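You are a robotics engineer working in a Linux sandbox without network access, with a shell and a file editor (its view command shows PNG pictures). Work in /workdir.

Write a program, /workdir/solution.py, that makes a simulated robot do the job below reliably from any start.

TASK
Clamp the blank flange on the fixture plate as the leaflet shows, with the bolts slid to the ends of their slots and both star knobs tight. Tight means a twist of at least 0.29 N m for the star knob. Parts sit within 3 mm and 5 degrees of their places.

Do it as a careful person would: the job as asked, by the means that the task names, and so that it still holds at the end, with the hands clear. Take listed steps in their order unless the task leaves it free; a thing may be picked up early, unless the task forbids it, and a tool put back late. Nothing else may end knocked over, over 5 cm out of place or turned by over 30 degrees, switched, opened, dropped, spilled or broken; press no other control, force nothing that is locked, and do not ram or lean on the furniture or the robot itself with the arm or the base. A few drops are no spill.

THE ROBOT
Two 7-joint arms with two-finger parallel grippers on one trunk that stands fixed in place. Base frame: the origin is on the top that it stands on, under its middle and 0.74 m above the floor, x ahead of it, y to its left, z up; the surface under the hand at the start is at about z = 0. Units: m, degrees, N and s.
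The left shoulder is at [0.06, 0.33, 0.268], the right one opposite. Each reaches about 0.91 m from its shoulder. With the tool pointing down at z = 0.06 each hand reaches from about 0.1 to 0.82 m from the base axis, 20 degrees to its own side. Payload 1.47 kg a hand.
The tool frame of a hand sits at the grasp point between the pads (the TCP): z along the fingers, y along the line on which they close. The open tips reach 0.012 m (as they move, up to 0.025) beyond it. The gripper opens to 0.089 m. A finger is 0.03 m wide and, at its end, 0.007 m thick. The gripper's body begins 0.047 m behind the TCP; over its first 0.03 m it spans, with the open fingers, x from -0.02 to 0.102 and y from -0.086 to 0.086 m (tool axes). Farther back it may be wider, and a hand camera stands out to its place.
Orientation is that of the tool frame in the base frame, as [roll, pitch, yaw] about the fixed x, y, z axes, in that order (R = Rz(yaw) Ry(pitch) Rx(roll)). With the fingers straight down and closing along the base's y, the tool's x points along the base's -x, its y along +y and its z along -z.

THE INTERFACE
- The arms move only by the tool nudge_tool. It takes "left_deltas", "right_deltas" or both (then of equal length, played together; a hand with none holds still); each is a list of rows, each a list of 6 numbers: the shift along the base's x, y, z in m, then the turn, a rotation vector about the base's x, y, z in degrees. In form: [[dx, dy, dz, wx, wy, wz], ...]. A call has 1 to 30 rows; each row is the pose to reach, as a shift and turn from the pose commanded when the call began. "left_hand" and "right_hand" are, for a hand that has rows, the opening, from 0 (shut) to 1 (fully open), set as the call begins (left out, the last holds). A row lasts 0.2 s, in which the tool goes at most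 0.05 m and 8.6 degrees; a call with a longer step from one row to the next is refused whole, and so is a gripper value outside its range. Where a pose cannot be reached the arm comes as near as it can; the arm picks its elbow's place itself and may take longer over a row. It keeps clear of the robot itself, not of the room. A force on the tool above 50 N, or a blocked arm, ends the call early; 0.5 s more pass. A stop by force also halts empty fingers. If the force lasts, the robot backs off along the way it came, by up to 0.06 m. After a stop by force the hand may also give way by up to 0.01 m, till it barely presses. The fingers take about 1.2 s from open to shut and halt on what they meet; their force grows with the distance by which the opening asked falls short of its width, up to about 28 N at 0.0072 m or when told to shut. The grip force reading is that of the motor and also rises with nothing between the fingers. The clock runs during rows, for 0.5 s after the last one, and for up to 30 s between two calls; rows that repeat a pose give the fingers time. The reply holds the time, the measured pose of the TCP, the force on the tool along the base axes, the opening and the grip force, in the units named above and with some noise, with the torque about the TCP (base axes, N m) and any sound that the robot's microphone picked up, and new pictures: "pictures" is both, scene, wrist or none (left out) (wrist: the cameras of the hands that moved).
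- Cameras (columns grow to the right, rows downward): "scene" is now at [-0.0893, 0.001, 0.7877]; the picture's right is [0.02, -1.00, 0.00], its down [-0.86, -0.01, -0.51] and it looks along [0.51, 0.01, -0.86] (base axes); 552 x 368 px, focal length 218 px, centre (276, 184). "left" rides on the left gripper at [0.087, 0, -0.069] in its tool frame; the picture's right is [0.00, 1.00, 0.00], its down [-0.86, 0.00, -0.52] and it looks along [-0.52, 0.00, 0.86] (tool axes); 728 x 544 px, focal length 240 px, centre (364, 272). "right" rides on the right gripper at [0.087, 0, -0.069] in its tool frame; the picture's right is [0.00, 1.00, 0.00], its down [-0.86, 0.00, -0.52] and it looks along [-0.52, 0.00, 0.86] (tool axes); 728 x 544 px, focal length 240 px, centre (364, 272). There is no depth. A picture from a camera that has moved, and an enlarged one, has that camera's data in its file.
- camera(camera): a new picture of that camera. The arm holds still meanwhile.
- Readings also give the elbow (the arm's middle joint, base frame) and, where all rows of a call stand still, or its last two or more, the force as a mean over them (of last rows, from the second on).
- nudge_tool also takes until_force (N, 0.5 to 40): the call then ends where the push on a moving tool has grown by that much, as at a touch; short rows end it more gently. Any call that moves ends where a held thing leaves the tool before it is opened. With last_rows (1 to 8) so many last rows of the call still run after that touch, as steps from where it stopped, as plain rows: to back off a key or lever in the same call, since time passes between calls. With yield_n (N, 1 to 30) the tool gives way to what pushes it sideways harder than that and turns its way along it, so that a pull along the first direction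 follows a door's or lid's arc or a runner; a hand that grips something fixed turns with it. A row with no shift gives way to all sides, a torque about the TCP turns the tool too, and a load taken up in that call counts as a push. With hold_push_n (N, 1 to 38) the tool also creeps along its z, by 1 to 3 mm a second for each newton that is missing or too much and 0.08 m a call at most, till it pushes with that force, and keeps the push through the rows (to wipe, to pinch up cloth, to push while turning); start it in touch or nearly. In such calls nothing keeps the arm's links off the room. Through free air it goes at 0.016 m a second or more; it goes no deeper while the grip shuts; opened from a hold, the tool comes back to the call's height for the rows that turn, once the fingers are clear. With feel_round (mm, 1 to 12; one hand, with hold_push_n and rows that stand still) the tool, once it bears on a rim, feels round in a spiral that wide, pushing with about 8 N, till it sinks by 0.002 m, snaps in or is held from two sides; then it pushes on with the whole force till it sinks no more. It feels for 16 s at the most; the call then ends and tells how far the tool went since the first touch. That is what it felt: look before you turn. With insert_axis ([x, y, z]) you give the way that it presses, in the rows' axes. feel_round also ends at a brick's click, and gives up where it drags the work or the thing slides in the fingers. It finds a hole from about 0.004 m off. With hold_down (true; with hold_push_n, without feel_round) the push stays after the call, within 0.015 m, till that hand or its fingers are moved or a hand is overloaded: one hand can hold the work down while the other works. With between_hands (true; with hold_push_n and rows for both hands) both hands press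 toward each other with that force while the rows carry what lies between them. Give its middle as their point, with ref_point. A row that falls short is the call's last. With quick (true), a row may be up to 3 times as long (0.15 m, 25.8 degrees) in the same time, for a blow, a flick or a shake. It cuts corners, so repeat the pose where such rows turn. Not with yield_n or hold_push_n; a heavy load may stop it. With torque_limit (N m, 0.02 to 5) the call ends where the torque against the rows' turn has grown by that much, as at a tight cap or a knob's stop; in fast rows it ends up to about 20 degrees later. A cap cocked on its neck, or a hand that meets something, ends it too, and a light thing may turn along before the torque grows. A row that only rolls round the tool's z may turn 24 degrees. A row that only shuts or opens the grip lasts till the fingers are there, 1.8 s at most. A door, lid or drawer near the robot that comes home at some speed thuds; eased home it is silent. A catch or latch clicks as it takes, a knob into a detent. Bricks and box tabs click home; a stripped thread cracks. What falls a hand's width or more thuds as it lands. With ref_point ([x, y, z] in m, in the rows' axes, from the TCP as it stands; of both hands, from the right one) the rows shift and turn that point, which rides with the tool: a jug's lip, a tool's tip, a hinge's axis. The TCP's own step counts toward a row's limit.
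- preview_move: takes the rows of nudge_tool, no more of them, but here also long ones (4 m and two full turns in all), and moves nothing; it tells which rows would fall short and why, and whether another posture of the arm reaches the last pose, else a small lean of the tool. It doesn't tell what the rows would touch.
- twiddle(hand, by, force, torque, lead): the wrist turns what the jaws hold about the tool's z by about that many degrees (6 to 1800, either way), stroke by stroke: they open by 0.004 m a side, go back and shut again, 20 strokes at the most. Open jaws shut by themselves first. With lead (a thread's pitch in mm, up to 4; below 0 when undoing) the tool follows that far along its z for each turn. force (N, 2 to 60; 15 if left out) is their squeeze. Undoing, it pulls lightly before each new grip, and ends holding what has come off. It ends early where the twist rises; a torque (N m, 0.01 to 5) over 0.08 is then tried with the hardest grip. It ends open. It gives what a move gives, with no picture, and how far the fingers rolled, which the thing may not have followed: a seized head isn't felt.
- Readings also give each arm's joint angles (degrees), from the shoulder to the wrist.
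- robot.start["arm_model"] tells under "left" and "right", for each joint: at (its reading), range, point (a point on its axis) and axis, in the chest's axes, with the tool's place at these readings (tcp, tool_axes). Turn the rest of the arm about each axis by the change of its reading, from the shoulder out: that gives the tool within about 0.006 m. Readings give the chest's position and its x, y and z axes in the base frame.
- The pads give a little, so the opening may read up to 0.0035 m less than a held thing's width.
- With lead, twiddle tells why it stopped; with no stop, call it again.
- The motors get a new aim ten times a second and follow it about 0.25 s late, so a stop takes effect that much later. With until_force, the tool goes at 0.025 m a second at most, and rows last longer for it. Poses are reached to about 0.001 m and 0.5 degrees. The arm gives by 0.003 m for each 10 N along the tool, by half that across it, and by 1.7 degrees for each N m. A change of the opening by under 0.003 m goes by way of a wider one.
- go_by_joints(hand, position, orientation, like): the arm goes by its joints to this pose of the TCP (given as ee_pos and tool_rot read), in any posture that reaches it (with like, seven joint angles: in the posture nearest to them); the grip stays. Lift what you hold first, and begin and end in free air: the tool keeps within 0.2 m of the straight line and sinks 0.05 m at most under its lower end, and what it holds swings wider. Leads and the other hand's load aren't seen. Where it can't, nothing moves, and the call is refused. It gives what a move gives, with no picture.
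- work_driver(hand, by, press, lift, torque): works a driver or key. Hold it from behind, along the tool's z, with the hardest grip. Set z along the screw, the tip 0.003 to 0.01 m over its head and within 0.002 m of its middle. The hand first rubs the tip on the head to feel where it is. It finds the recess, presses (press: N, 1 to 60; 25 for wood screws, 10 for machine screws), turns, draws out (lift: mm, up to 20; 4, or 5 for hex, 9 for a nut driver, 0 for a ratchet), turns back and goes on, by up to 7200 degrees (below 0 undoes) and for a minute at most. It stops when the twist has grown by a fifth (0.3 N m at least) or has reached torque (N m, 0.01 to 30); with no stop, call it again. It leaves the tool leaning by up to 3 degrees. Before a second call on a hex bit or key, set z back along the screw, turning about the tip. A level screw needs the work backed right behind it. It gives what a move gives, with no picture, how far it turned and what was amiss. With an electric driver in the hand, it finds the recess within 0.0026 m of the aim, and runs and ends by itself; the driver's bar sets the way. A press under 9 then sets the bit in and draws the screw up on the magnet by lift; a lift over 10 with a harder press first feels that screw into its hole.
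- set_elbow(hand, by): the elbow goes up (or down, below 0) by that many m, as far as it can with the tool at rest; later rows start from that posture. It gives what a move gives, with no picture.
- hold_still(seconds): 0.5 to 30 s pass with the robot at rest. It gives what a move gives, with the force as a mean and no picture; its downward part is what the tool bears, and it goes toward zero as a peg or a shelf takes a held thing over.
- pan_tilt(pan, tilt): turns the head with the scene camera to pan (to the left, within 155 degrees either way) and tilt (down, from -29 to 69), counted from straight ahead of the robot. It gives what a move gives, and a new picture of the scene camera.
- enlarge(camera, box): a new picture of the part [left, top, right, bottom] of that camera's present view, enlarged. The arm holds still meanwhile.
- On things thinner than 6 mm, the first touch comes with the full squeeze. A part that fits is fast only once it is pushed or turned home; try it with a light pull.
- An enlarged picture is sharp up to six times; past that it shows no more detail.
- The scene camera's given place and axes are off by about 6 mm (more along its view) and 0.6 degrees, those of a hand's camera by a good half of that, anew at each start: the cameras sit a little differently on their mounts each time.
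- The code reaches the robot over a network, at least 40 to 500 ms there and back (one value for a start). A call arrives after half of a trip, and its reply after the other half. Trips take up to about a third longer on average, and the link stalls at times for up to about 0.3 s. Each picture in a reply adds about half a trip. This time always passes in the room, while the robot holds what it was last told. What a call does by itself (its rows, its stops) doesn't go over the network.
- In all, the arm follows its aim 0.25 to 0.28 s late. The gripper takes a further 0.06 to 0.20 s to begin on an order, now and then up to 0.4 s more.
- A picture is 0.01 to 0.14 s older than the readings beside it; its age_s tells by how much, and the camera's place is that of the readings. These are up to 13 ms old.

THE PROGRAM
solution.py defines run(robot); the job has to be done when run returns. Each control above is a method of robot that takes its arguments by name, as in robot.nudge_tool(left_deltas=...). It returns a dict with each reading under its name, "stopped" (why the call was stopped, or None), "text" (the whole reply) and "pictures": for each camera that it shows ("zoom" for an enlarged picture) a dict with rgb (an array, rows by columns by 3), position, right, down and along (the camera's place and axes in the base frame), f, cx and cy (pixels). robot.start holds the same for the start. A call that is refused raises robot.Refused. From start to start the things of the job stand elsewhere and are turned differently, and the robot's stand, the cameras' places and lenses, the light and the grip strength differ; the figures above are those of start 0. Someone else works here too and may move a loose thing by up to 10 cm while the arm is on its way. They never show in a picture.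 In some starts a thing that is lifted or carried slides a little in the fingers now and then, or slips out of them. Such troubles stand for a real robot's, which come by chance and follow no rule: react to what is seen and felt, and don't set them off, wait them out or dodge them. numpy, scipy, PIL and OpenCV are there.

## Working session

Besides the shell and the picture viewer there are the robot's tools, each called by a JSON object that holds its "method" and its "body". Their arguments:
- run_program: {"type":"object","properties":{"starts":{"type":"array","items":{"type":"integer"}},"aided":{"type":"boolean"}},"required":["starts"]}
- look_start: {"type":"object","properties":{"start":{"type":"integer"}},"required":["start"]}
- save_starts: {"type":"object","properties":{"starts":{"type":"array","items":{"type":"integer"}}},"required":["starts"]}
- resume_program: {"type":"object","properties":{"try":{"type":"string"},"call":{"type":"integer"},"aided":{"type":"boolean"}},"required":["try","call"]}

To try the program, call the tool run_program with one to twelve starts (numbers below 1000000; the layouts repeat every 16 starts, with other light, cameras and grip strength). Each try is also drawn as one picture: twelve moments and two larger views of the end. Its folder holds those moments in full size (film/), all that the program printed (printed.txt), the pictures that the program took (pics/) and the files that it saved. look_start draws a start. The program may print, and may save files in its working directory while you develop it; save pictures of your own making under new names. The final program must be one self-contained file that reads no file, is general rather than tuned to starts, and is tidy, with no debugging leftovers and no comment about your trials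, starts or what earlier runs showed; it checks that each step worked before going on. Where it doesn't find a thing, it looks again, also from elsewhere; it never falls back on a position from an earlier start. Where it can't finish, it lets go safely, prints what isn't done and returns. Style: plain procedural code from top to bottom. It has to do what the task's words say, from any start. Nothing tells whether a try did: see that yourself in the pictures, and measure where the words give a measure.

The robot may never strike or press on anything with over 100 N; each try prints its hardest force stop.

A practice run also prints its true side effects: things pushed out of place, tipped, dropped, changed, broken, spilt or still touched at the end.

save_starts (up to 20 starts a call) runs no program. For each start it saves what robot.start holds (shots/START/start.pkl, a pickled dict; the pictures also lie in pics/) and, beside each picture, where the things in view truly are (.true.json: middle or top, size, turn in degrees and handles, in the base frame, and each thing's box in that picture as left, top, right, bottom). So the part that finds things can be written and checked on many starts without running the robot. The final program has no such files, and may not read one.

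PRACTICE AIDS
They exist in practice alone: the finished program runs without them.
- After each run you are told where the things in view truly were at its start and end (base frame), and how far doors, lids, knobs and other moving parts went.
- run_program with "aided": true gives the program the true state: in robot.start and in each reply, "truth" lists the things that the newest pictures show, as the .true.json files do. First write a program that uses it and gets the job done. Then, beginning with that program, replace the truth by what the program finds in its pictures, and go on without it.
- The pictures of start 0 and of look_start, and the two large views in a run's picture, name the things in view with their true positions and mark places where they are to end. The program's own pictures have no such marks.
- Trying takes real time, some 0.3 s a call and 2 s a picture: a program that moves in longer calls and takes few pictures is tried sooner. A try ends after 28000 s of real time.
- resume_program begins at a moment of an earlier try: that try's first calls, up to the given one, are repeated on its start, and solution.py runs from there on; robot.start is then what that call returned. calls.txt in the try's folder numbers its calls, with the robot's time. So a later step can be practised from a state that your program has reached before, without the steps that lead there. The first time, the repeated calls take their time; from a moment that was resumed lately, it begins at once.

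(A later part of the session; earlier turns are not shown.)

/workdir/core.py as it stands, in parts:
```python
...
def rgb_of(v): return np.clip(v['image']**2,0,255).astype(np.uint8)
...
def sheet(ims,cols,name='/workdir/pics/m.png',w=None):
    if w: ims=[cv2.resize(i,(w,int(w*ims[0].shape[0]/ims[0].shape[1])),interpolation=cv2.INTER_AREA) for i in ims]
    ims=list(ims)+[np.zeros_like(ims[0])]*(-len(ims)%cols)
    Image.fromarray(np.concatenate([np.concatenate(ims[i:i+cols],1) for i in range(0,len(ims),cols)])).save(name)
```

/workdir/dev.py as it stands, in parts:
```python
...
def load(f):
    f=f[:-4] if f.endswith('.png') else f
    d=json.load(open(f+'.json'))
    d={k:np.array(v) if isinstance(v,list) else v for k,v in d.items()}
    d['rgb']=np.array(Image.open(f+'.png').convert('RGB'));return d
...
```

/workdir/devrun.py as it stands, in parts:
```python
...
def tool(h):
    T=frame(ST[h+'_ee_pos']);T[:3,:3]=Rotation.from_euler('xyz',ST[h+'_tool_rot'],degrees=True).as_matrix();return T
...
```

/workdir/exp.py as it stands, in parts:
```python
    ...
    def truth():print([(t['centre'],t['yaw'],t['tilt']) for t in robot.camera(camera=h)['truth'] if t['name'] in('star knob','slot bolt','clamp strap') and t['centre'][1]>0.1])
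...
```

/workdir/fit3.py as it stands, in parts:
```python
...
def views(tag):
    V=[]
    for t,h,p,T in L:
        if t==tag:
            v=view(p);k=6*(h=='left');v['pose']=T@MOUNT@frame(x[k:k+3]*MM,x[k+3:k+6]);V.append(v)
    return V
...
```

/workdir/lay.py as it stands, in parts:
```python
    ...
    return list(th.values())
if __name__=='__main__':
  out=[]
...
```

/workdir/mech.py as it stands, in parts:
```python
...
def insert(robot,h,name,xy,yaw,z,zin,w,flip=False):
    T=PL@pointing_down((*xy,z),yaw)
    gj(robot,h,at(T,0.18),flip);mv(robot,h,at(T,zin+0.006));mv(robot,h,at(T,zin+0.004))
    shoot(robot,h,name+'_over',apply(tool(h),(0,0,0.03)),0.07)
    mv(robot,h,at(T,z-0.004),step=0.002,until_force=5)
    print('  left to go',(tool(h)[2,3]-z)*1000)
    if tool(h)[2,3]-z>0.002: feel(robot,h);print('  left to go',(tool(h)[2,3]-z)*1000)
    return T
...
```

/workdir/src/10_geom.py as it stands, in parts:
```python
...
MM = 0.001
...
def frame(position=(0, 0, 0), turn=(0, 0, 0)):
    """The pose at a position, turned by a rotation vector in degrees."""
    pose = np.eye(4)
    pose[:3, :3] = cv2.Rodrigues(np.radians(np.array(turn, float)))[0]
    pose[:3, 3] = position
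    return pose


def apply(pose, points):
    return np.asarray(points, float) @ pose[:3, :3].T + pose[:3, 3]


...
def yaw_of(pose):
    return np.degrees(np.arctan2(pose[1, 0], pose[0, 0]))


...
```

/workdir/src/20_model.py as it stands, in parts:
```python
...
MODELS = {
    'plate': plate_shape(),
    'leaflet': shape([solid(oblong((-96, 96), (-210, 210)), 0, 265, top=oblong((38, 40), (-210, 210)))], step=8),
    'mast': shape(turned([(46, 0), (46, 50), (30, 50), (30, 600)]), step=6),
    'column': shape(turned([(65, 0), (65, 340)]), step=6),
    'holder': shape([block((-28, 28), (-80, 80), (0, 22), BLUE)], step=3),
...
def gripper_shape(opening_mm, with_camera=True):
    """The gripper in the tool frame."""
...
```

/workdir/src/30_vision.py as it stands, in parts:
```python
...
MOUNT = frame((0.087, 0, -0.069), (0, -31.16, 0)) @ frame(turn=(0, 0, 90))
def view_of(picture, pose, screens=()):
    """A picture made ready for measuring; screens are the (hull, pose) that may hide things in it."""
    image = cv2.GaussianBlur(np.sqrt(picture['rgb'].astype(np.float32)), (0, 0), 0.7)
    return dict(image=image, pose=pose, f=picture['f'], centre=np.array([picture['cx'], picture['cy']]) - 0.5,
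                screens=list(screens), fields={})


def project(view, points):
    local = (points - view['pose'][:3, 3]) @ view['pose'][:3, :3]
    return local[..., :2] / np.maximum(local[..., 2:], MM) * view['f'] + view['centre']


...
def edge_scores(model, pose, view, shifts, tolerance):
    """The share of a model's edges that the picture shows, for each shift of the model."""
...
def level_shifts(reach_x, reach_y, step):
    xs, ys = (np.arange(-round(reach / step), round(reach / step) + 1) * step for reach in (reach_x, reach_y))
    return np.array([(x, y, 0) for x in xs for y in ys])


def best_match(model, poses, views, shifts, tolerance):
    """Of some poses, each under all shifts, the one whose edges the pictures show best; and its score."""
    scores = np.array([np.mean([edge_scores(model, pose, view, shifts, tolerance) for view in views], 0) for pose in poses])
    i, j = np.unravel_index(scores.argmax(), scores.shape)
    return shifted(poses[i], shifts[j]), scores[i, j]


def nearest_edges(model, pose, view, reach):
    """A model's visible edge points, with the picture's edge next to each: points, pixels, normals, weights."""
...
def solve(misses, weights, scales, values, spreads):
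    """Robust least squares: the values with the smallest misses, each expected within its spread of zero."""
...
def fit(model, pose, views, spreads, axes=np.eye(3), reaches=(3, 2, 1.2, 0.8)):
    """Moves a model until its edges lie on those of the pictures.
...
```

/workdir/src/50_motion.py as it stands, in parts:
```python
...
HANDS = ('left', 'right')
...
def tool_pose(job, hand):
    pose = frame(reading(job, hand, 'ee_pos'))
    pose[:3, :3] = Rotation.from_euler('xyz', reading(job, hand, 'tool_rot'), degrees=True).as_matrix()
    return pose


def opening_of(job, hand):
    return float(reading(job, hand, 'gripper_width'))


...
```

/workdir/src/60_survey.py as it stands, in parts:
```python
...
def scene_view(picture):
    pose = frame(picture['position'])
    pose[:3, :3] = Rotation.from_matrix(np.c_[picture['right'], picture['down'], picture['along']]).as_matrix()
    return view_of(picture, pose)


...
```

{"method": "run_program", "body": {"starts": [136,153,170,187,204,221,238,255], "aided": true}}

```text
start 136: the program ran to its end; ended at 82 s after 48 calls; force stops 0; side effects: none; picture: runs/016_start136/film.png
truly, at the start (base frame, m): centring plug middle [0.259, 0.584, 0.023], turned -177.0 degrees; blank flange middle [0.48, 0.427, 0.016], turned -90.0 degrees; heel post middle [0.446, 0.106, 0.02], turned 174.0 degrees; slot bolt middle [0.094, 0.073, 0.039], turned 107.0 degrees; clamp strap middle [0.257, -0.24, 0.007], turned 91.0 degrees; thick washer middle [0.224, -0.002, 0.004], turned 147.0 degrees; heel post middle [0.182, 0.254, 0.02], turned 156.0 degrees; slot bolt middle [0.404, -0.052, 0.039], turned -34.0 degrees; clamp strap middle [0.08, -0.18, 0.007], turned -147.0 degrees; thick washer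 middle [0.165, -0.174, 0.004], turned -30.0 degrees; star knob middle [0.241, -0.097, 0.015], turned -68.0 degrees; star knob middle [0.383, -0.131, 0.015], turned -147.0 degrees; leaflet middle [0.596, 0.083, 0.133], turned -94.0 degrees; pin holder middle [0.265, 0.42, 0.011], turned -90.0 degrees
truly, at the end (base frame, m): centring plug middle [0.259, 0.584, 0.023], turned -177.0 degrees; blank flange middle [0.48, 0.427, 0.016], turned -90.0 degrees; heel post middle [0.446, 0.106, 0.02], turned 174.0 degrees; slot bolt middle [0.094, 0.073, 0.039], turned 107.0 degrees; clamp strap middle [0.257, -0.24, 0.007], turned 91.0 degrees; thick washer middle [0.224, -0.002, 0.004], turned 147.0 degrees; heel post middle [0.182, 0.254, 0.02], turned 156.0 degrees; slot bolt middle [0.404, -0.052, 0.039], turned -34.0 degrees; clamp strap middle [0.08, -0.18, 0.007], turned -147.0 degrees; thick washer middle [0.165, -0.174, 0.004], turned -30.0 degrees; star knob middle [0.241, -0.097, 0.015], turned -68.0 degrees; star knob middle [0.383, -0.131, 0.015], turned -147.0 degrees; pin holder middle [0.265, 0.42, 0.011], turned -90.0 degrees
plate [ 0.3509  0.1156 -0.    ] -0.18968812549324846 0.3194585748524292
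leaflet [ 0.6201  0.0756 -0.    ] -2.9399355359197816 0.5518903808276661
cpu 9

start 153: the program ran to its end; ended at 78 s after 50 calls; force stops 0; side effects: none; picture: runs/016_start153/film.png
truly, at the start (base frame, m): centring plug middle [0.419, 0.308, 0.023], turned -3.0 degrees; blank flange middle [0.514, 0.445, 0.016], turned 58.0 degrees; heel post middle [0.362, 0.311, 0.02], turned 148.0 degrees; slot bolt middle [0.177, 0.091, 0.039], turned -64.0 degrees; clamp strap middle [0.11, -0.207, 0.007], turned 13.0 degrees; thick washer middle [0.176, -0.317, 0.004], turned -67.0 degrees; heel post middle [0.202, 0.02, 0.02], turned 36.0 degrees; slot bolt middle [0.327, -0.409, 0.039], turned 84.0 degrees; clamp strap middle [0.34, -0.178, 0.007], turned 106.0 degrees; thick washer middle [0.243, -0.104, 0.004], turned 91.0 degrees; star knob middle [0.399, -0.291, 0.015], turned 115.0 degrees; star knob middle [0.592, -0.224, 0.015], turned 12.0 degrees; leaflet middle [0.618, 0.114, 0.133], turned -89.0 degrees; pin holder middle [0.265, 0.37, 0.011], turned -90.0 degrees
truly, at the end (base frame, m): centring plug middle [0.419, 0.308, 0.023], turned -3.0 degrees; blank flange middle [0.514, 0.445, 0.016], turned 58.0 degrees; heel post middle [0.362, 0.311, 0.02], turned 148.0 degrees; slot bolt middle [0.177, 0.091, 0.039], turned -64.0 degrees; clamp strap middle [0.11, -0.207, 0.007], turned 13.0 degrees; thick washer middle [0.176, -0.317, 0.004], turned -67.0 degrees; heel post middle [0.202, 0.02, 0.02], turned 36.0 degrees; slot bolt middle [0.327, -0.409, 0.039], turned 84.0 degrees; clamp strap middle [0.34, -0.178, 0.007], turned 106.0 degrees; thick washer middle [0.243, -0.104, 0.004], turned 91.0 degrees; star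 knob middle [0.399, -0.291, 0.015], turned 115.0 degrees; star knob middle [0.592, -0.224, 0.015], turned 12.0 degrees
plate [ 0.3345  0.0698 -0.    ] 0.03314262915890242 0.36003050683262305
leaflet [ 0.6143  0.1146 -0.    ] 1.0232219795437418 0.5175549220338718
cpu 10

start 170: the program ran to its end; ended at 82 s after 49 calls; force stops 0; side effects: none; picture: runs/016_start170/film.png
truly, at the start (base frame, m): centring plug middle [0.132, -0.154, 0.023], turned -134.0 degrees; blank flange middle [0.387, 0.003, 0.016], turned -178.0 degrees; heel post middle [0.243, -0.07, 0.02], turned -71.0 degrees; slot bolt middle [0.257, -0.447, 0.039], turned -81.0 degrees; clamp strap middle [0.261, -0.727, 0.007], turned -97.0 degrees; thick washer middle [0.391, -0.454, 0.004], turned -35.0 degrees; heel post middle [0.433, 0.161, 0.02], turned 18.0 degrees; slot bolt middle [0.155, -0.437, 0.039], turned -65.0 degrees; clamp strap middle [0.069, -0.628, 0.007], turned -79.0 degrees; thick washer middle [0.361, -0.592, 0.004], turned -28.0 degrees; star knob middle [0.442, -0.701, 0.015], turned 168.0 degrees; star knob middle [0.479, -0.514, 0.015], turned 158.0 degrees; leaflet middle [0.588, -0.172, 0.133], turned -85.0 degrees; pin holder middle [0.265, 0.07, 0.011], turned -90.0 degrees
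truly, at the end (base frame, m): centring plug middle [0.132, -0.154, 0.023], turned -134.0 degrees; blank flange middle [0.387, 0.003, 0.016], turned -178.0 degrees; heel post middle [0.243, -0.07, 0.02], turned -71.0 degrees; slot bolt middle [0.257, -0.447, 0.039], turned -81.0 degrees; thick washer middle [0.391, -0.454, 0.004], turned -35.0 degrees; heel post middle [0.433, 0.161, 0.02], turned 18.0 degrees; slot bolt middle [0.155, -0.437, 0.039], turned -65.0 degrees; star knob middle [0.479, -0.514, 0.015], turned 158.0 degrees; pin holder middle [0.265, 0.07, 0.011], turned -90.0 degrees
plate [ 0.3294 -0.2325 -0.    ] -1.0316270035176374 0.295456785608528
leaflet [ 0.5838 -0.1738 -0.    ] 5.354047571799891 0.628666177185584
cpu 10

start 187: the program ran to its end; ended at 85 s after 50 calls; force stops 0; side effects: none; picture: runs/016_start187/film.png
truly, at the start (base frame, m): centring plug middle [0.167, 0.214, 0.023], turned 99.0 degrees; blank flange middle [0.393, 0.309, 0.016], turned 74.0 degrees; heel post middle [0.34, 0.171, 0.02], turned 52.0 degrees; slot bolt middle [0.167, 0.003, 0.039], turned -111.0 degrees; clamp strap middle [0.18, -0.495, 0.007], turned 83.0 degrees; thick washer middle [0.501, -0.471, 0.004], turned -56.0 degrees; heel post middle [0.212, 0.158, 0.02], turned -66.0 degrees; slot bolt middle [0.399, -0.265, 0.039], turned -8.0 degrees; clamp strap middle [0.265, -0.489, 0.007], turned -58.0 degrees; thick washer middle [0.443, -0.181, 0.004], turned -47.0 degrees; star knob middle [0.276, -0.225, 0.015], turned 134.0 degrees; star knob middle [0.196, -0.367, 0.015], turned 61.0 degrees; leaflet middle [0.591, -0.075, 0.133], turned -86.0 degrees; pin holder middle [0.265, 0.27, 0.011], turned -90.0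 degrees
truly, at the end (base frame, m): centring plug middle [0.167, 0.214, 0.023], turned 99.0 degrees; blank flange middle [0.393, 0.309, 0.016], turned 74.0 degrees; heel post middle [0.34, 0.171, 0.02], turned 52.0 degrees; slot bolt middle [0.167, 0.003, 0.039], turned -111.0 degrees; clamp strap middle [0.18, -0.495, 0.007], turned 83.0 degrees; thick washer middle [0.501, -0.471, 0.004], turned -56.0 degrees; heel post middle [0.212, 0.158, 0.02], turned -66.0 degrees; slot bolt middle [0.399, -0.265, 0.039], turned -8.0 degrees; clamp strap middle [0.265, -0.489, 0.007], turned -58.0 degrees; thick washer middle [0.443, -0.181, 0.004], turned -47.0 degrees; star knob middle [0.276, -0.225, 0.015], turned 134.0 degrees; star knob middle [0.196, -0.367, 0.015], turned 61.0 degrees; pin holder middle [0.265, 0.27, 0.011], turned -90.0 degrees
plate [ 0.3415 -0.0296 -0.    ] -0.6986547795137551 0.3378276132252402
leaflet [ 0.6008 -0.0743 -0.    ] 4.454213524274341 0.6333575219754982
cpu 10

start 204: the program ran to its end; ended at 85 s after 51 calls; force stops 0; side effects: none; picture: runs/016_start204/film.png
truly, at the start (base frame, m): centring plug middle [0.126, 0.22, 0.023], turned 159.0 degrees; blank flange middle [0.486, 0.336, 0.016], turned 162.0 degrees; heel post middle [0.221, 0.14, 0.02], turned -107.0 degrees; slot bolt middle [0.222, 0.014, 0.039], turned 49.0 degrees; clamp strap middle [0.22, -0.22, 0.007], turned 61.0 degrees; thick washer middle [0.41, -0.406, 0.004], turned -115.0 degrees; heel post middle [0.339, 0.336, 0.02], turned -83.0 degrees; slot bolt middle [0.121, -0.048, 0.039], turned -18.0 degrees; clamp strap middle [0.362, -0.527, 0.007], turned -67.0 degrees; thick washer middle [0.248, -0.474, 0.004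], turned 33.0 degrees; star knob middle [0.206, -0.066, 0.015], turned 165.0 degrees; star knob middle [0.285, -0.314, 0.015], turned 164.0 degrees; leaflet middle [0.563, -0.132, 0.133], turned -106.0 degrees; pin holder middle [0.265, 0.27, 0.011], turned -90.0 degrees
truly, at the end (base frame, m): centring plug middle [0.126, 0.22, 0.023], turned 159.0 degrees; blank flange middle [0.486, 0.336, 0.016], turned 162.0 degrees; heel post middle [0.221, 0.14, 0.02], turned -107.0 degrees; slot bolt middle [0.222, 0.014, 0.039], turned 49.0 degrees; clamp strap middle [0.22, -0.22, 0.007], turned 61.0 degrees; thick washer middle [0.41, -0.406, 0.004], turned -115.0 degrees; heel post middle [0.339, 0.336, 0.02], turned -83.0 degrees; slot bolt middle [0.121, -0.048, 0.039], turned -18.0 degrees; clamp strap middle [0.362, -0.527, 0.007], turned -67.0 degrees; star knob middle [0.206, -0.066, 0.015], turned 165.0 degrees; star knob middle [0.285, -0.314, 0.015], turned 164.0 degrees; pin holder middle [0.265, 0.27, 0.011], turned -90.0 degrees; leaflet middle [0.563, -0.132, 0.133], turned -106.0 degrees
plate [ 0.3344 -0.0313 -0.    ] 0.16701683336971052 0.3571492572704665
leaflet [ 0.5649 -0.1379 -0.    ] -14.793773703245545 0.562000653771412
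cpu 10

start 221: the program ran to its end; ended at 90 s after 50 calls; force stops 0; side effects: none; picture: runs/016_start221/film.png
truly, at the start (base frame, m): centring plug middle [0.225, 0.123, 0.023], turned -17.0 degrees; blank flange middle [0.422, 0.434, 0.016], turned -46.0 degrees; heel post middle [0.266, 0.251, 0.02], turned 3.0 degrees; slot bolt middle [0.097, -0.183, 0.039], turned -67.0 degrees; clamp strap middle [0.189, 0.013, 0.007], turned -50.0 degrees; thick washer middle [0.354, -0.172, 0.004], turned -108.0 degrees; heel post middle [0.418, 0.293, 0.02], turned 137.0 degrees; slot bolt middle [0.341, -0.223, 0.039], turned -165.0 degrees; clamp strap middle [0.496, -0.304, 0.007], turned -180.0 degrees; thick washer middle [0.166, -0.318, 0.004], turned 73.0 degrees; star knob middle [0.225, -0.171, 0.015], turned 162.0 degrees; star knob middle [0.249, -0.42, 0.015], turned 80.0 degrees; leaflet middle [0.59, 0.059, 0.133], turned -96.0 degrees; pin holder middle [0.265, 0.37, 0.011], turned -90.0 degrees
truly, at the end (base frame, m): centring plug middle [0.225, 0.123, 0.023], turned -17.0 degrees; blank flange middle [0.422, 0.434, 0.016], turned -46.0 degrees; heel post middle [0.266, 0.251, 0.02], turned 3.0 degrees; slot bolt middle [0.097, -0.183, 0.039], turned -67.0 degrees; clamp strap middle [0.189, 0.013, 0.007], turned -50.0 degrees; thick washer middle [0.354, -0.172, 0.004], turned -108.0 degrees; heel post middle [0.418, 0.293, 0.02], turned 137.0 degrees; slot bolt middle [0.341, -0.223, 0.039], turned -165.0 degrees; clamp strap middle [0.496, -0.304, 0.007], turned -180.0 degrees; thick washer middle [0.166, -0.318, 0.004], turned 73.0 degrees; star knob middle [0.225, -0.171, 0.015], turned 162.0 degrees
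plate [ 0.3502  0.0632 -0.    ] -0.3024125767709963 0.3642902061461278
leaflet [ 0.617   0.0471 -0.    ] -4.554956329859998 0.5192645071570386
cpu 9

start 238: the program ran to its end; ended at 75 s after 50 calls; force stops 0; side effects: none; picture: runs/016_start238/film.png
truly, at the start (base frame, m): centring plug middle [0.174, 0.095, 0.023], turned -125.0 degrees; blank flange middle [0.508, 0.38, 0.016], turned -95.0 degrees; heel post middle [0.406, 0.475, 0.02], turned 162.0 degrees; slot bolt middle [0.41, -0.262, 0.039], turned -175.0 degrees; clamp strap middle [0.381, -0.175, 0.007], turned 43.0 degrees; thick washer middle [0.212, -0.061, 0.004], turned 172.0 degrees; heel post middle [0.495, 0.271, 0.02], turned 20.0 degrees; slot bolt middle [0.154, -0.315, 0.039], turned -70.0 degrees; clamp strap middle [0.126, -0.002, 0.007], turned 70.0 degrees; thick washer middle [0.231, -0.309, 0.004], turned -161.0 degrees; star knob middle [0.197, -0.137, 0.015], turned -109.0 degrees; star knob middle [0.507, -0.289, 0.015], turned 50.0 degrees; leaflet middle [0.6, 0.008, 0.133], turned -90.0 degrees; pin holder middle [0.265, 0.37, 0.011], turned -90.0 degrees
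truly, at the end (base frame, m): centring plug middle [0.174, 0.095, 0.023], turned -125.0 degrees; blank flange middle [0.508, 0.38, 0.016], turned -95.0 degrees; heel post middle [0.406, 0.475, 0.02], turned 162.0 degrees; slot bolt middle [0.41, -0.262, 0.039], turned -175.0 degrees; clamp strap middle [0.381, -0.175, 0.007], turned 43.0 degrees; thick washer middle [0.212, -0.061, 0.004], turned 172.0 degrees; heel post middle [0.495, 0.271, 0.02], turned 20.0 degrees; slot bolt middle [0.154, -0.315, 0.039], turned -70.0 degrees; clamp strap middle [0.126, -0.002, 0.007], turned 70.0 degrees; star knob middle [0.197, -0.137, 0.015], turned -109.0 degrees; star knob middle [0.507, -0.289, 0.015], turned 50.0 degrees
plate [ 0.3423  0.0716 -0.    ] 0.009091650847385386 0.37978773242877567
leaflet [ 0.6088  0.0109 -0.    ] 0.849179446793201 0.6300729478169823
cpu 9

start 255: the program ran to its end; ended at 85 s after 50 calls; force stops 0; side effects: none; picture: runs/016_start255/film.png
truly, at the start (base frame, m): centring plug middle [0.255, 0.441, 0.023], turned 64.0 degrees; blank flange middle [0.484, 0.31, 0.016], turned 166.0 degrees; heel post middle [0.323, 0.21, 0.02], turned 5.0 degrees; slot bolt middle [0.158, -0.117, 0.039], turned 54.0 degrees; thick washer middle [0.131, -0.224, 0.004], turned -163.0 degrees; heel post middle [0.119, 0.17, 0.02], turned 114.0 degrees; slot bolt middle [0.222, -0.283, 0.039], turned 174.0 degrees; clamp strap middle [0.294, -0.444, 0.007], turned 24.0 degrees; thick washer middle [0.225, -0.232, 0.004], turned 8.0 degrees; star knob middle [0.405, -0.251, 0.015], turned 67.0 degrees; star knob middle [0.337, -0.352, 0.015], turned 43.0 degrees; leaflet middle [0.57, -0.098, 0.133], turned -95.0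 degrees; pin holder middle [0.265, 0.27, 0.011], turned -90.0 degrees
truly, at the end (base frame, m): blank flange middle [0.484, 0.31, 0.016], turned 166.0 degrees; heel post middle [0.323, 0.21, 0.02], turned 5.0 degrees; slot bolt middle [0.158, -0.117, 0.039], turned 54.0 degrees; clamp strap middle [0.136, -0.44, 0.007], turned -97.0 degrees; thick washer middle [0.131, -0.224, 0.004], turned -163.0 degrees; heel post middle [0.119, 0.17, 0.02], turned 114.0 degrees; slot bolt middle [0.222, -0.283, 0.039], turned 174.0 degrees; clamp strap middle [0.294, -0.444, 0.007], turned 24.0 degrees; thick washer middle [0.225, -0.232, 0.004], turned 8.0 degrees; star knob middle [0.405, -0.251, 0.015], turned 67.0 degrees; star knob middle [0.337, -0.352, 0.015], turned 43.0 degrees; pin holder middle [0.265, 0.27, 0.011], turned -90.0 degrees
plate [ 0.3456 -0.0232  0.    ] 0.2922593412242462 0.40944307436837646
leaflet [ 0.5922 -0.0957  0.    ] -4.539794028451493 0.6656967797612899
cpu 9
```

```bash
cd /workdir; cat > data.py <<'E'
from core import *
def run_views(d):
    """views (nominal mounts), scene view and truth from a dev run folder"""
    log=pickle.load(open(d+'/log.pkl','rb'));files=sorted(f for f in glob.glob(d+'/pics/*.png') if not f.split('/')[-1].startswith('000'))
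    now={};views=[];truth={};scene=None;k=0
    for n,(name,kw,r) in enumerate(log):
        now.update(r)
        for t in r.get('truth') or []: truth.setdefault((t['name'],tuple(np.round(t['centre'],2))),t)
        if name=='start':start=r;continue
        for cam,p in (r.get('pictures') or {}).items():
            p=dict(p,rgb=np.array(Image.open(files[k]).convert('RGB')));k+=1
            if cam=='scene': scene=scene_view(p);continue
            h=kw.get('camera',cam);job=dict(now=now);tool=tool_pose(job,h)
            v=dict(view_of(p,tool@MOUNT,[(gripper_shape(round(opening_of(job,h)/MM),with_camera=False),tool)]),hand=h,tool=tool,call=n,truth=r.get('truth'),file=files[k-1])
            views.append(v)
    return dict(views=views,scene=scene,truth=list(truth.values()),start=start,log=log)
RUNS=sorted(glob.glob('/workdir/runs/01[56]_start*'),key=lambda d:int(d.split('start')[1]))
E
python3 - <<'E'
import sys;sys.path.insert(0,'/workdir')
from data import *
ims=[]
for d in RUNS:
    D=run_views(d);ims.append(rgb_of([v for v in D['views'] if v['hand']=='right'][-5]));print(d,len(D['views']),len(D['truth']),ims[-1].shape,D['views'][0]['f'])
sheet(ims,4,w=480)
E
```

```text
/workdir/runs/015_start0 22 14 (544, 728, 3) 240.1
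/workdir/runs/015_start17 21 14 (544, 728, 3) 240.1
/workdir/runs/015_start34 21 14 (544, 728, 3) 240.1
/workdir/runs/015_start51 22 14 (544, 728, 3) 240.1
/workdir/runs/015_start68 21 14 (544, 728, 3) 240.1
/workdir/runs/015_start85 22 14 (544, 728, 3) 240.1
/workdir/runs/015_start102 22 14 (544, 728, 3) 240.1
/workdir/runs/015_start119 21 14 (544, 728, 3) 240.1
/workdir/runs/016_start136 21 14 (544, 728, 3) 240.1
/workdir/runs/016_start153 22 14 (544, 728, 3) 240.1
/workdir/runs/016_start170 21 14 (544, 728, 3) 240.1
/workdir/runs/016_start187 22 14 (544, 728, 3) 240.1
/workdir/runs/016_start204 22 14 (544, 728, 3) 240.1
/workdir/runs/016_start221 22 14 (544, 728, 3) 240.1
/workdir/runs/016_start238 22 14 (544, 728, 3) 240.1
/workdir/runs/016_start255 22 14 (544, 728, 3) 240.1
```

View /workdir/pics/m.png

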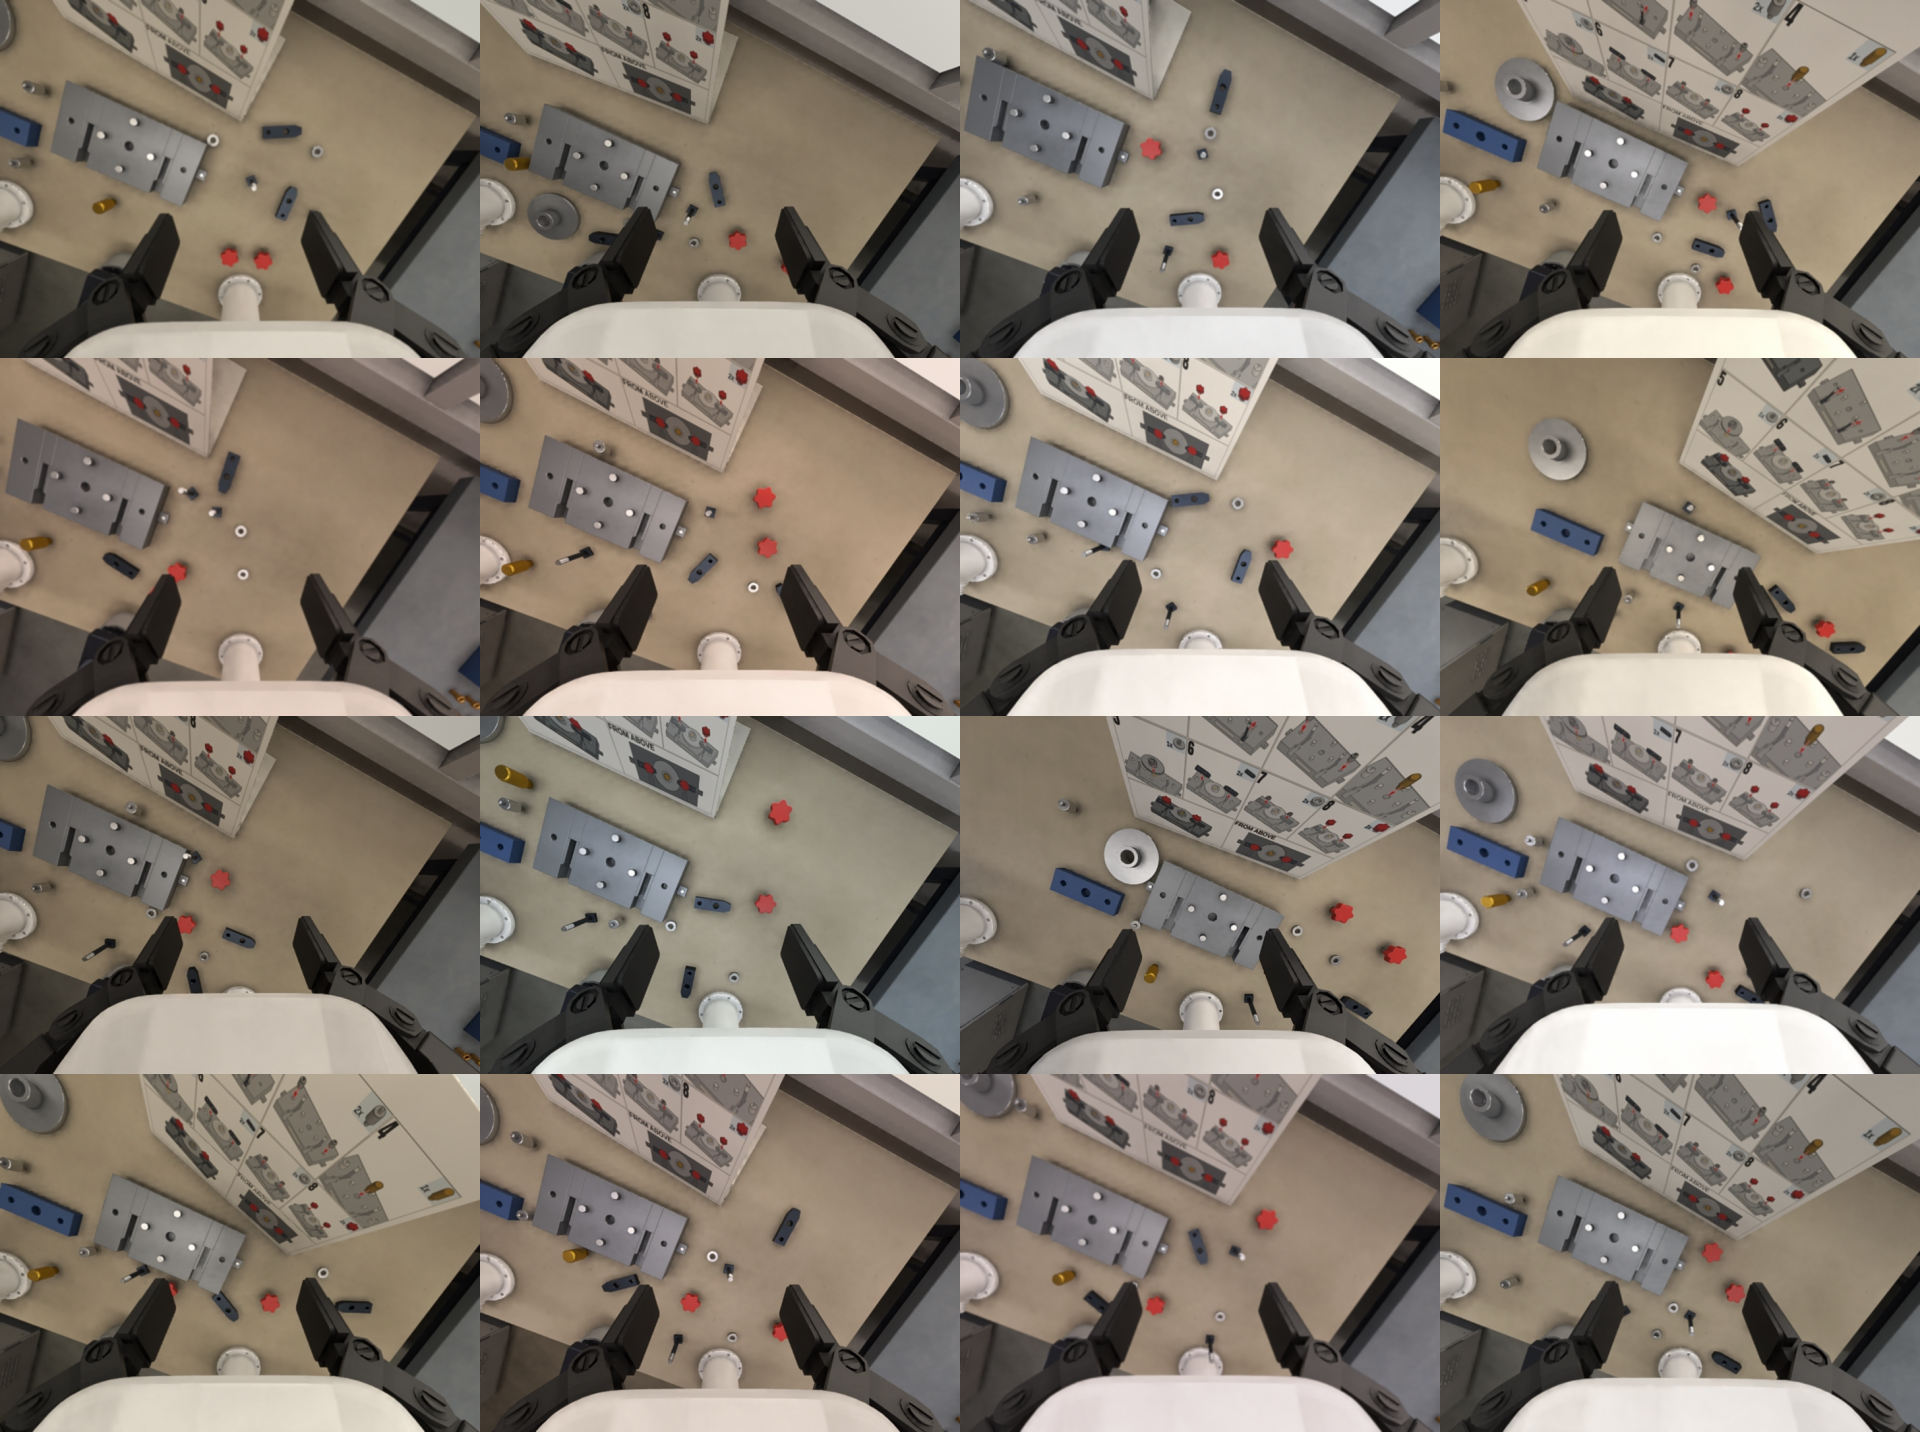

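```bash
cd /workdir && cat > t4.py <<'E'
from data import *
def calibrate(plate, views, lens=False):
    model = MODELS['plate']
    def placed(values):
        return frame(np.r_[values[12:14] * MM, values[15]*MM], (0, 0, 0)) @ plate @ frame(turn=(0, 0, values[14]))
    def mounts(values):
        return {hand: MOUNT @ frame(values[6 * i:6 * i + 3] * MM, values[6 * i + 3:6 * i + 6]) for i, hand in enumerate(HANDS)}
    def seen(values):
        m = mounts(values)
        return [dict(view, pose=view['tool'] @ m[view['hand']], f=view['f']*(1+values[16+HANDS.index(view['hand'])]/100),centre=view['centre']+values[18+2*HANDS.index(view['hand']):20+2*HANDS.index(view['hand'])]) for view in views]
    def misses(values):
        return np.concatenate([((project(view, apply(placed(values), points)) - pixels) * normals).sum(1)
                               for view, (points, pixels, normals, _) in zip(seen(values), found)])
    found = []
    for view in views:
        pose, _ = best_match(model, [plate], [view], level_shifts(0.036, 0.036, 0.003), 0.004)
        found.append(nearest_edges(model, fit(model, pose, [view], [8, 8, 8, 1, 1, 1.5], reaches=(6, 4, 3)), view, 2 * MM))
    values, spreads = np.zeros(22), np.array([5, 5, 5, 0.6, 0.6, 0.6] * 2 + [20, 20, 2]+([1e-3,2,2,1e-3,1e-3,1e-3,1e-3] if lens else [1e-3]*7))
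    for reach in (3, 2, 1.5, 1, 1):
        weights = np.concatenate([edges[3] for edges in found])
        values = solve(misses, weights, 0.25 * reach + 0.2, values, spreads)
        found = [nearest_edges(model, placed(values), view, reach * MM) for view in seen(values)]
    r=misses(values);w=np.concatenate([edges[3] for edges in found])
    return placed(values), mounts(values), values, np.median(abs(r[w>0])), [round(edge_scores(model,placed(values),v,np.zeros((1,3)),0.001)[0],2) for v in seen(values)]
if __name__=='__main__':
  for d in RUNS:
    D=run_views(d);txt=open(d+'/printed.txt').read().split('\n')[0].replace('[',' ').replace(']',' ').split()
    plate=frame([float(x) for x in txt[1:4]],(0,0,float(txt[4])))
    V=[v for h in HANDS for v in [v for v in D['views'] if v['hand']==h][:-6]]
    for lens in (0,1):
        t=time.time();P,M,x,r,sc=calibrate(plate,V,lens)
        print(d[-3:],len(V),P[:2,3]*1000,round(yaw_of(P),2),x[:12].round(1),x[15:18].round(2),round(r,3),min(sc),round(time.time()-t,1))
E
python3 t4.py
```

```text
rt0 10 [340.3549  69.2882] -0.07 [ 0.4 -0.7 -5.5  0.3  0.2 -0.1 -0.1 -0.8  3.   0.1 -0.   0.5] [-0. -0. -0.] 0.494 0.5 5.2
rt0 10 [340.3946  69.3013] -0.06 [ 0.5 -0.7 -5.1  0.3  0.2 -0.1 -0.3 -0.5  4.9  0.2  0.   0.5] [ 0.   -0.2  -0.92] 0.499 0.51 4.2
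t17 9 [290.2017  69.7863] 0.27 [ 3.5  1.5  8.5  0.  -0.1 -0.   2.6  3.3 -0.5  0.5 -0.  -0.1] [-0.  0. -0.] 0.428 0.49 4.4
t17 9 [290.2223  69.7961] 0.31 [ 3.5  1.5  7.7  0.  -0.1 -0.1  2.4  3.4  0.8  0.5 -0.  -0.2] [ 0.    0.48 -0.63] 0.421 0.48 3.1
t34 9 [340.2083 169.6874] 0.01 [ 3.7  5.7  0.6  0.5 -0.3 -0.   0.5  1.3  1.2 -0.1  0.  -0. ] [-0. -0. -0.] 0.452 0.5 4.3
t34 9 [340.2346 169.7414] 0.16 [ 3.6  5.8  2.2  0.5 -0.3 -0.1  0.   1.4  2.  -0.1  0.1 -0.1] [-0.   -0.79 -0.42] 0.456 0.51 2.8
t51 10 [340.7052 -30.1773] -0.2 [-1.  -0.6  1.4 -0.   0.2  0.3  0.  -0.7 -0.5 -0.1 -0.3 -0.1] [ 0. -0.  0.] 0.502 0.5 4.9
t51 10 [340.6696 -30.0336] -0.28 [-1.  -0.9 -0.  -0.1  0.1  0.4  0.2 -0.6 -2.  -0.1 -0.4  0. ] [0.   0.54 0.79] 0.483 0.49 3.6
t68 9 [340.3929 169.5552] -0.07 [-3.3  1.   5.2  0.2 -0.7 -0.2 -1.6 -3.2  0.4  0.2  0.2  0.2] [ 0. -0.  0.] 0.446 0.51 5.0
t68 9 [340.3758 169.5668] -0.07 [-3.3  0.9  5.6  0.2 -0.7 -0.2 -1.5 -3.2  0.1  0.2  0.2  0.2] [ 0.   -0.23  0.15] 0.448 0.51 3.8
t85 10 [340.3836  69.8624] 0.34 [ 1.5  2.  -5.7  0.1 -0.5 -0.5 -0.4  3.1  5.2  0.1  0.4 -0.3] [ 0. -0.  0.] 0.456 0.49 5.1
t85 10 [340.3468  69.8698] 0.24 [ 2.   2.1 -4.9  0.1 -0.6 -0.4 -0.2  3.   3.9  0.   0.3 -0.2] [ 0.   -0.43  0.63] 0.448 0.49 4.2
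102 10 [340.5052  70.187 ] 0.24 [-2.6  1.  -6.7 -0.  -0.1 -0.   0.5  5.5 -1.5  0.2 -0.2 -0.4] [-0. -0. -0.] 0.454 0.53 4.6
102 10 [340.6022  70.1985] 0.33 [-2.6  0.9 -6.7 -0.  -0.1 -0.1  0.8  5.4  3.   0.2 -0.2 -0.5] [-0.   -0.02 -2.08] 0.453 0.52 3.1
119 9 [ 340.5728 -230.6284] -0.39 [-2.3  3.   4.  -0.1 -0.1  0.3  3.3  0.3 -7.2  0.2 -0.3  0.1] [ 0.  0. -0.] 0.461 0.46 3.9
119 9 [ 340.5719 -230.6281] -0.37 [-2.1  3.1  3.2 -0.1 -0.1  0.3  3.1  0.6 -6.1  0.3 -0.3  0.1] [ 0.    0.4  -0.49] 0.453 0.46 2.7
136 9 [340.5276 119.4153] -0.19 [ 4.7 -2.3 -1.8  0.3 -0.3 -0.   1.1  5.2 -8.5 -0.1  0.3  0.1] [ 0.  0. -0.] 0.414 0.48 3.4
136 9 [340.5429 119.4102] -0.16 [ 4.8 -2.4 -2.6  0.3 -0.3 -0.   1.1  5.2 -8.3 -0.1  0.4  0.1] [ 0.    0.5  -0.12] 0.419 0.48 3.2
153 10 [340.5208  70.0946] 0.23 [-2.4 -0.8 -5.5 -0.3 -0.1 -0.5  0.   2.6  2.6  0.5 -0.1  0.2] [ 0.  0. -0.] 0.477 0.51 5.1
153 10 [340.4869  70.0507] 0.23 [-2.3 -0.6 -6.6 -0.2 -0.1 -0.4  0.   2.7  4.1  0.6 -0.1  0.2] [ 0.    0.6  -0.68] 0.472 0.51 4.1
170 9 [ 340.3881 -230.3093] 0.22 [ 0.1 -0.7 -4.9  0.1 -0.1 -0.2 -0.5 -1.5 -1.2  0.4 -0.1 -0. ] [ 0.  0. -0.] 0.451 0.44 4.3
170 9 [ 340.3947 -230.2883] 0.2 [ 0.  -0.8 -5.3  0.1 -0.1 -0.2 -0.6 -1.   0.7  0.6 -0.   0. ] [ 0.    0.14 -0.92] 0.45 0.45 3.0
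187 10 [340.2031 -30.4916] -0.0 [ 2.8  0.3 -0.7  0.4 -0.4  0.1 -0.6  4.9 -3.6 -0.  -0.3 -0. ] [-0.  0. -0.] 0.451 0.52 5.1
187 10 [340.2139 -30.4852] 0.03 [ 2.8  0.3 -0.7  0.4 -0.4  0.1 -0.7  5.2 -2.2  0.  -0.2 -0.1] [-0.    0.01 -0.65] 0.451 0.51 3.9
204 10 [340.6481 -29.9519] 0.34 [-1.5  2.8 -0.1  0.2 -0.5  0.   2.2  5.3  2.5  0.2  0.3 -0.1] [-0. -0. -0.] 0.466 0.49 5.4
204 10 [340.6702 -29.9319] 0.43 [-1.6  2.8  0.6  0.2 -0.5 -0.1  2.3  5.5  4.8  0.3  0.3 -0.2] [-0.   -0.35 -1.19] 0.458 0.51 5.1
221 10 [340.414   69.4623] 0.23 [ 2.5  3.   1.   0.2  0.1 -0.2  0.4  0.6  2.   0.2  0.  -0.2] [-0. -0. -0.] 0.407 0.49 9.7
221 10 [340.4062  69.4617] 0.17 [ 2.4  2.8  2.2  0.2  0.  -0.2  0.5  0.6  1.9  0.2 -0.  -0.1] [-0.   -0.55  0.04] 0.403 0.49 5.7
238 10 [340.2258  69.6814] 0.0 [ 3.  -0.  -2.4 -0.  -0.2 -0.1 -0.6  1.1 -2.7  0.3 -0.1 -0.1] [ 0. -0. -0.] 0.487 0.49 7.8
238 10 [340.2406  70.0222] 0.04 [ 3.1 -1.1 -4.1 -0.3 -0.2 -0.1 -0.3  1.3 -0.6  0.3 -0.1 -0.1] [ 0.    0.57 -1.08] 0.491 0.49 5.2
255 10 [340.4407 -30.0981] -0.0 [-1.4 -0.5  3.3  0.2 -0.3 -0.2 -3.   2.5 -0.8  0.4  0.  -0.5] [ 0. -0. -0.] 0.416 0.52 6.3
255 10 [340.4789 -30.0883] 0.03 [-1.5 -0.1  4.9  0.4 -0.2 -0.2 -3.1  2.3  1.8  0.4  0.  -0.5] [ 0.   -0.8  -1.13] 0.425 0.51 4.8
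```

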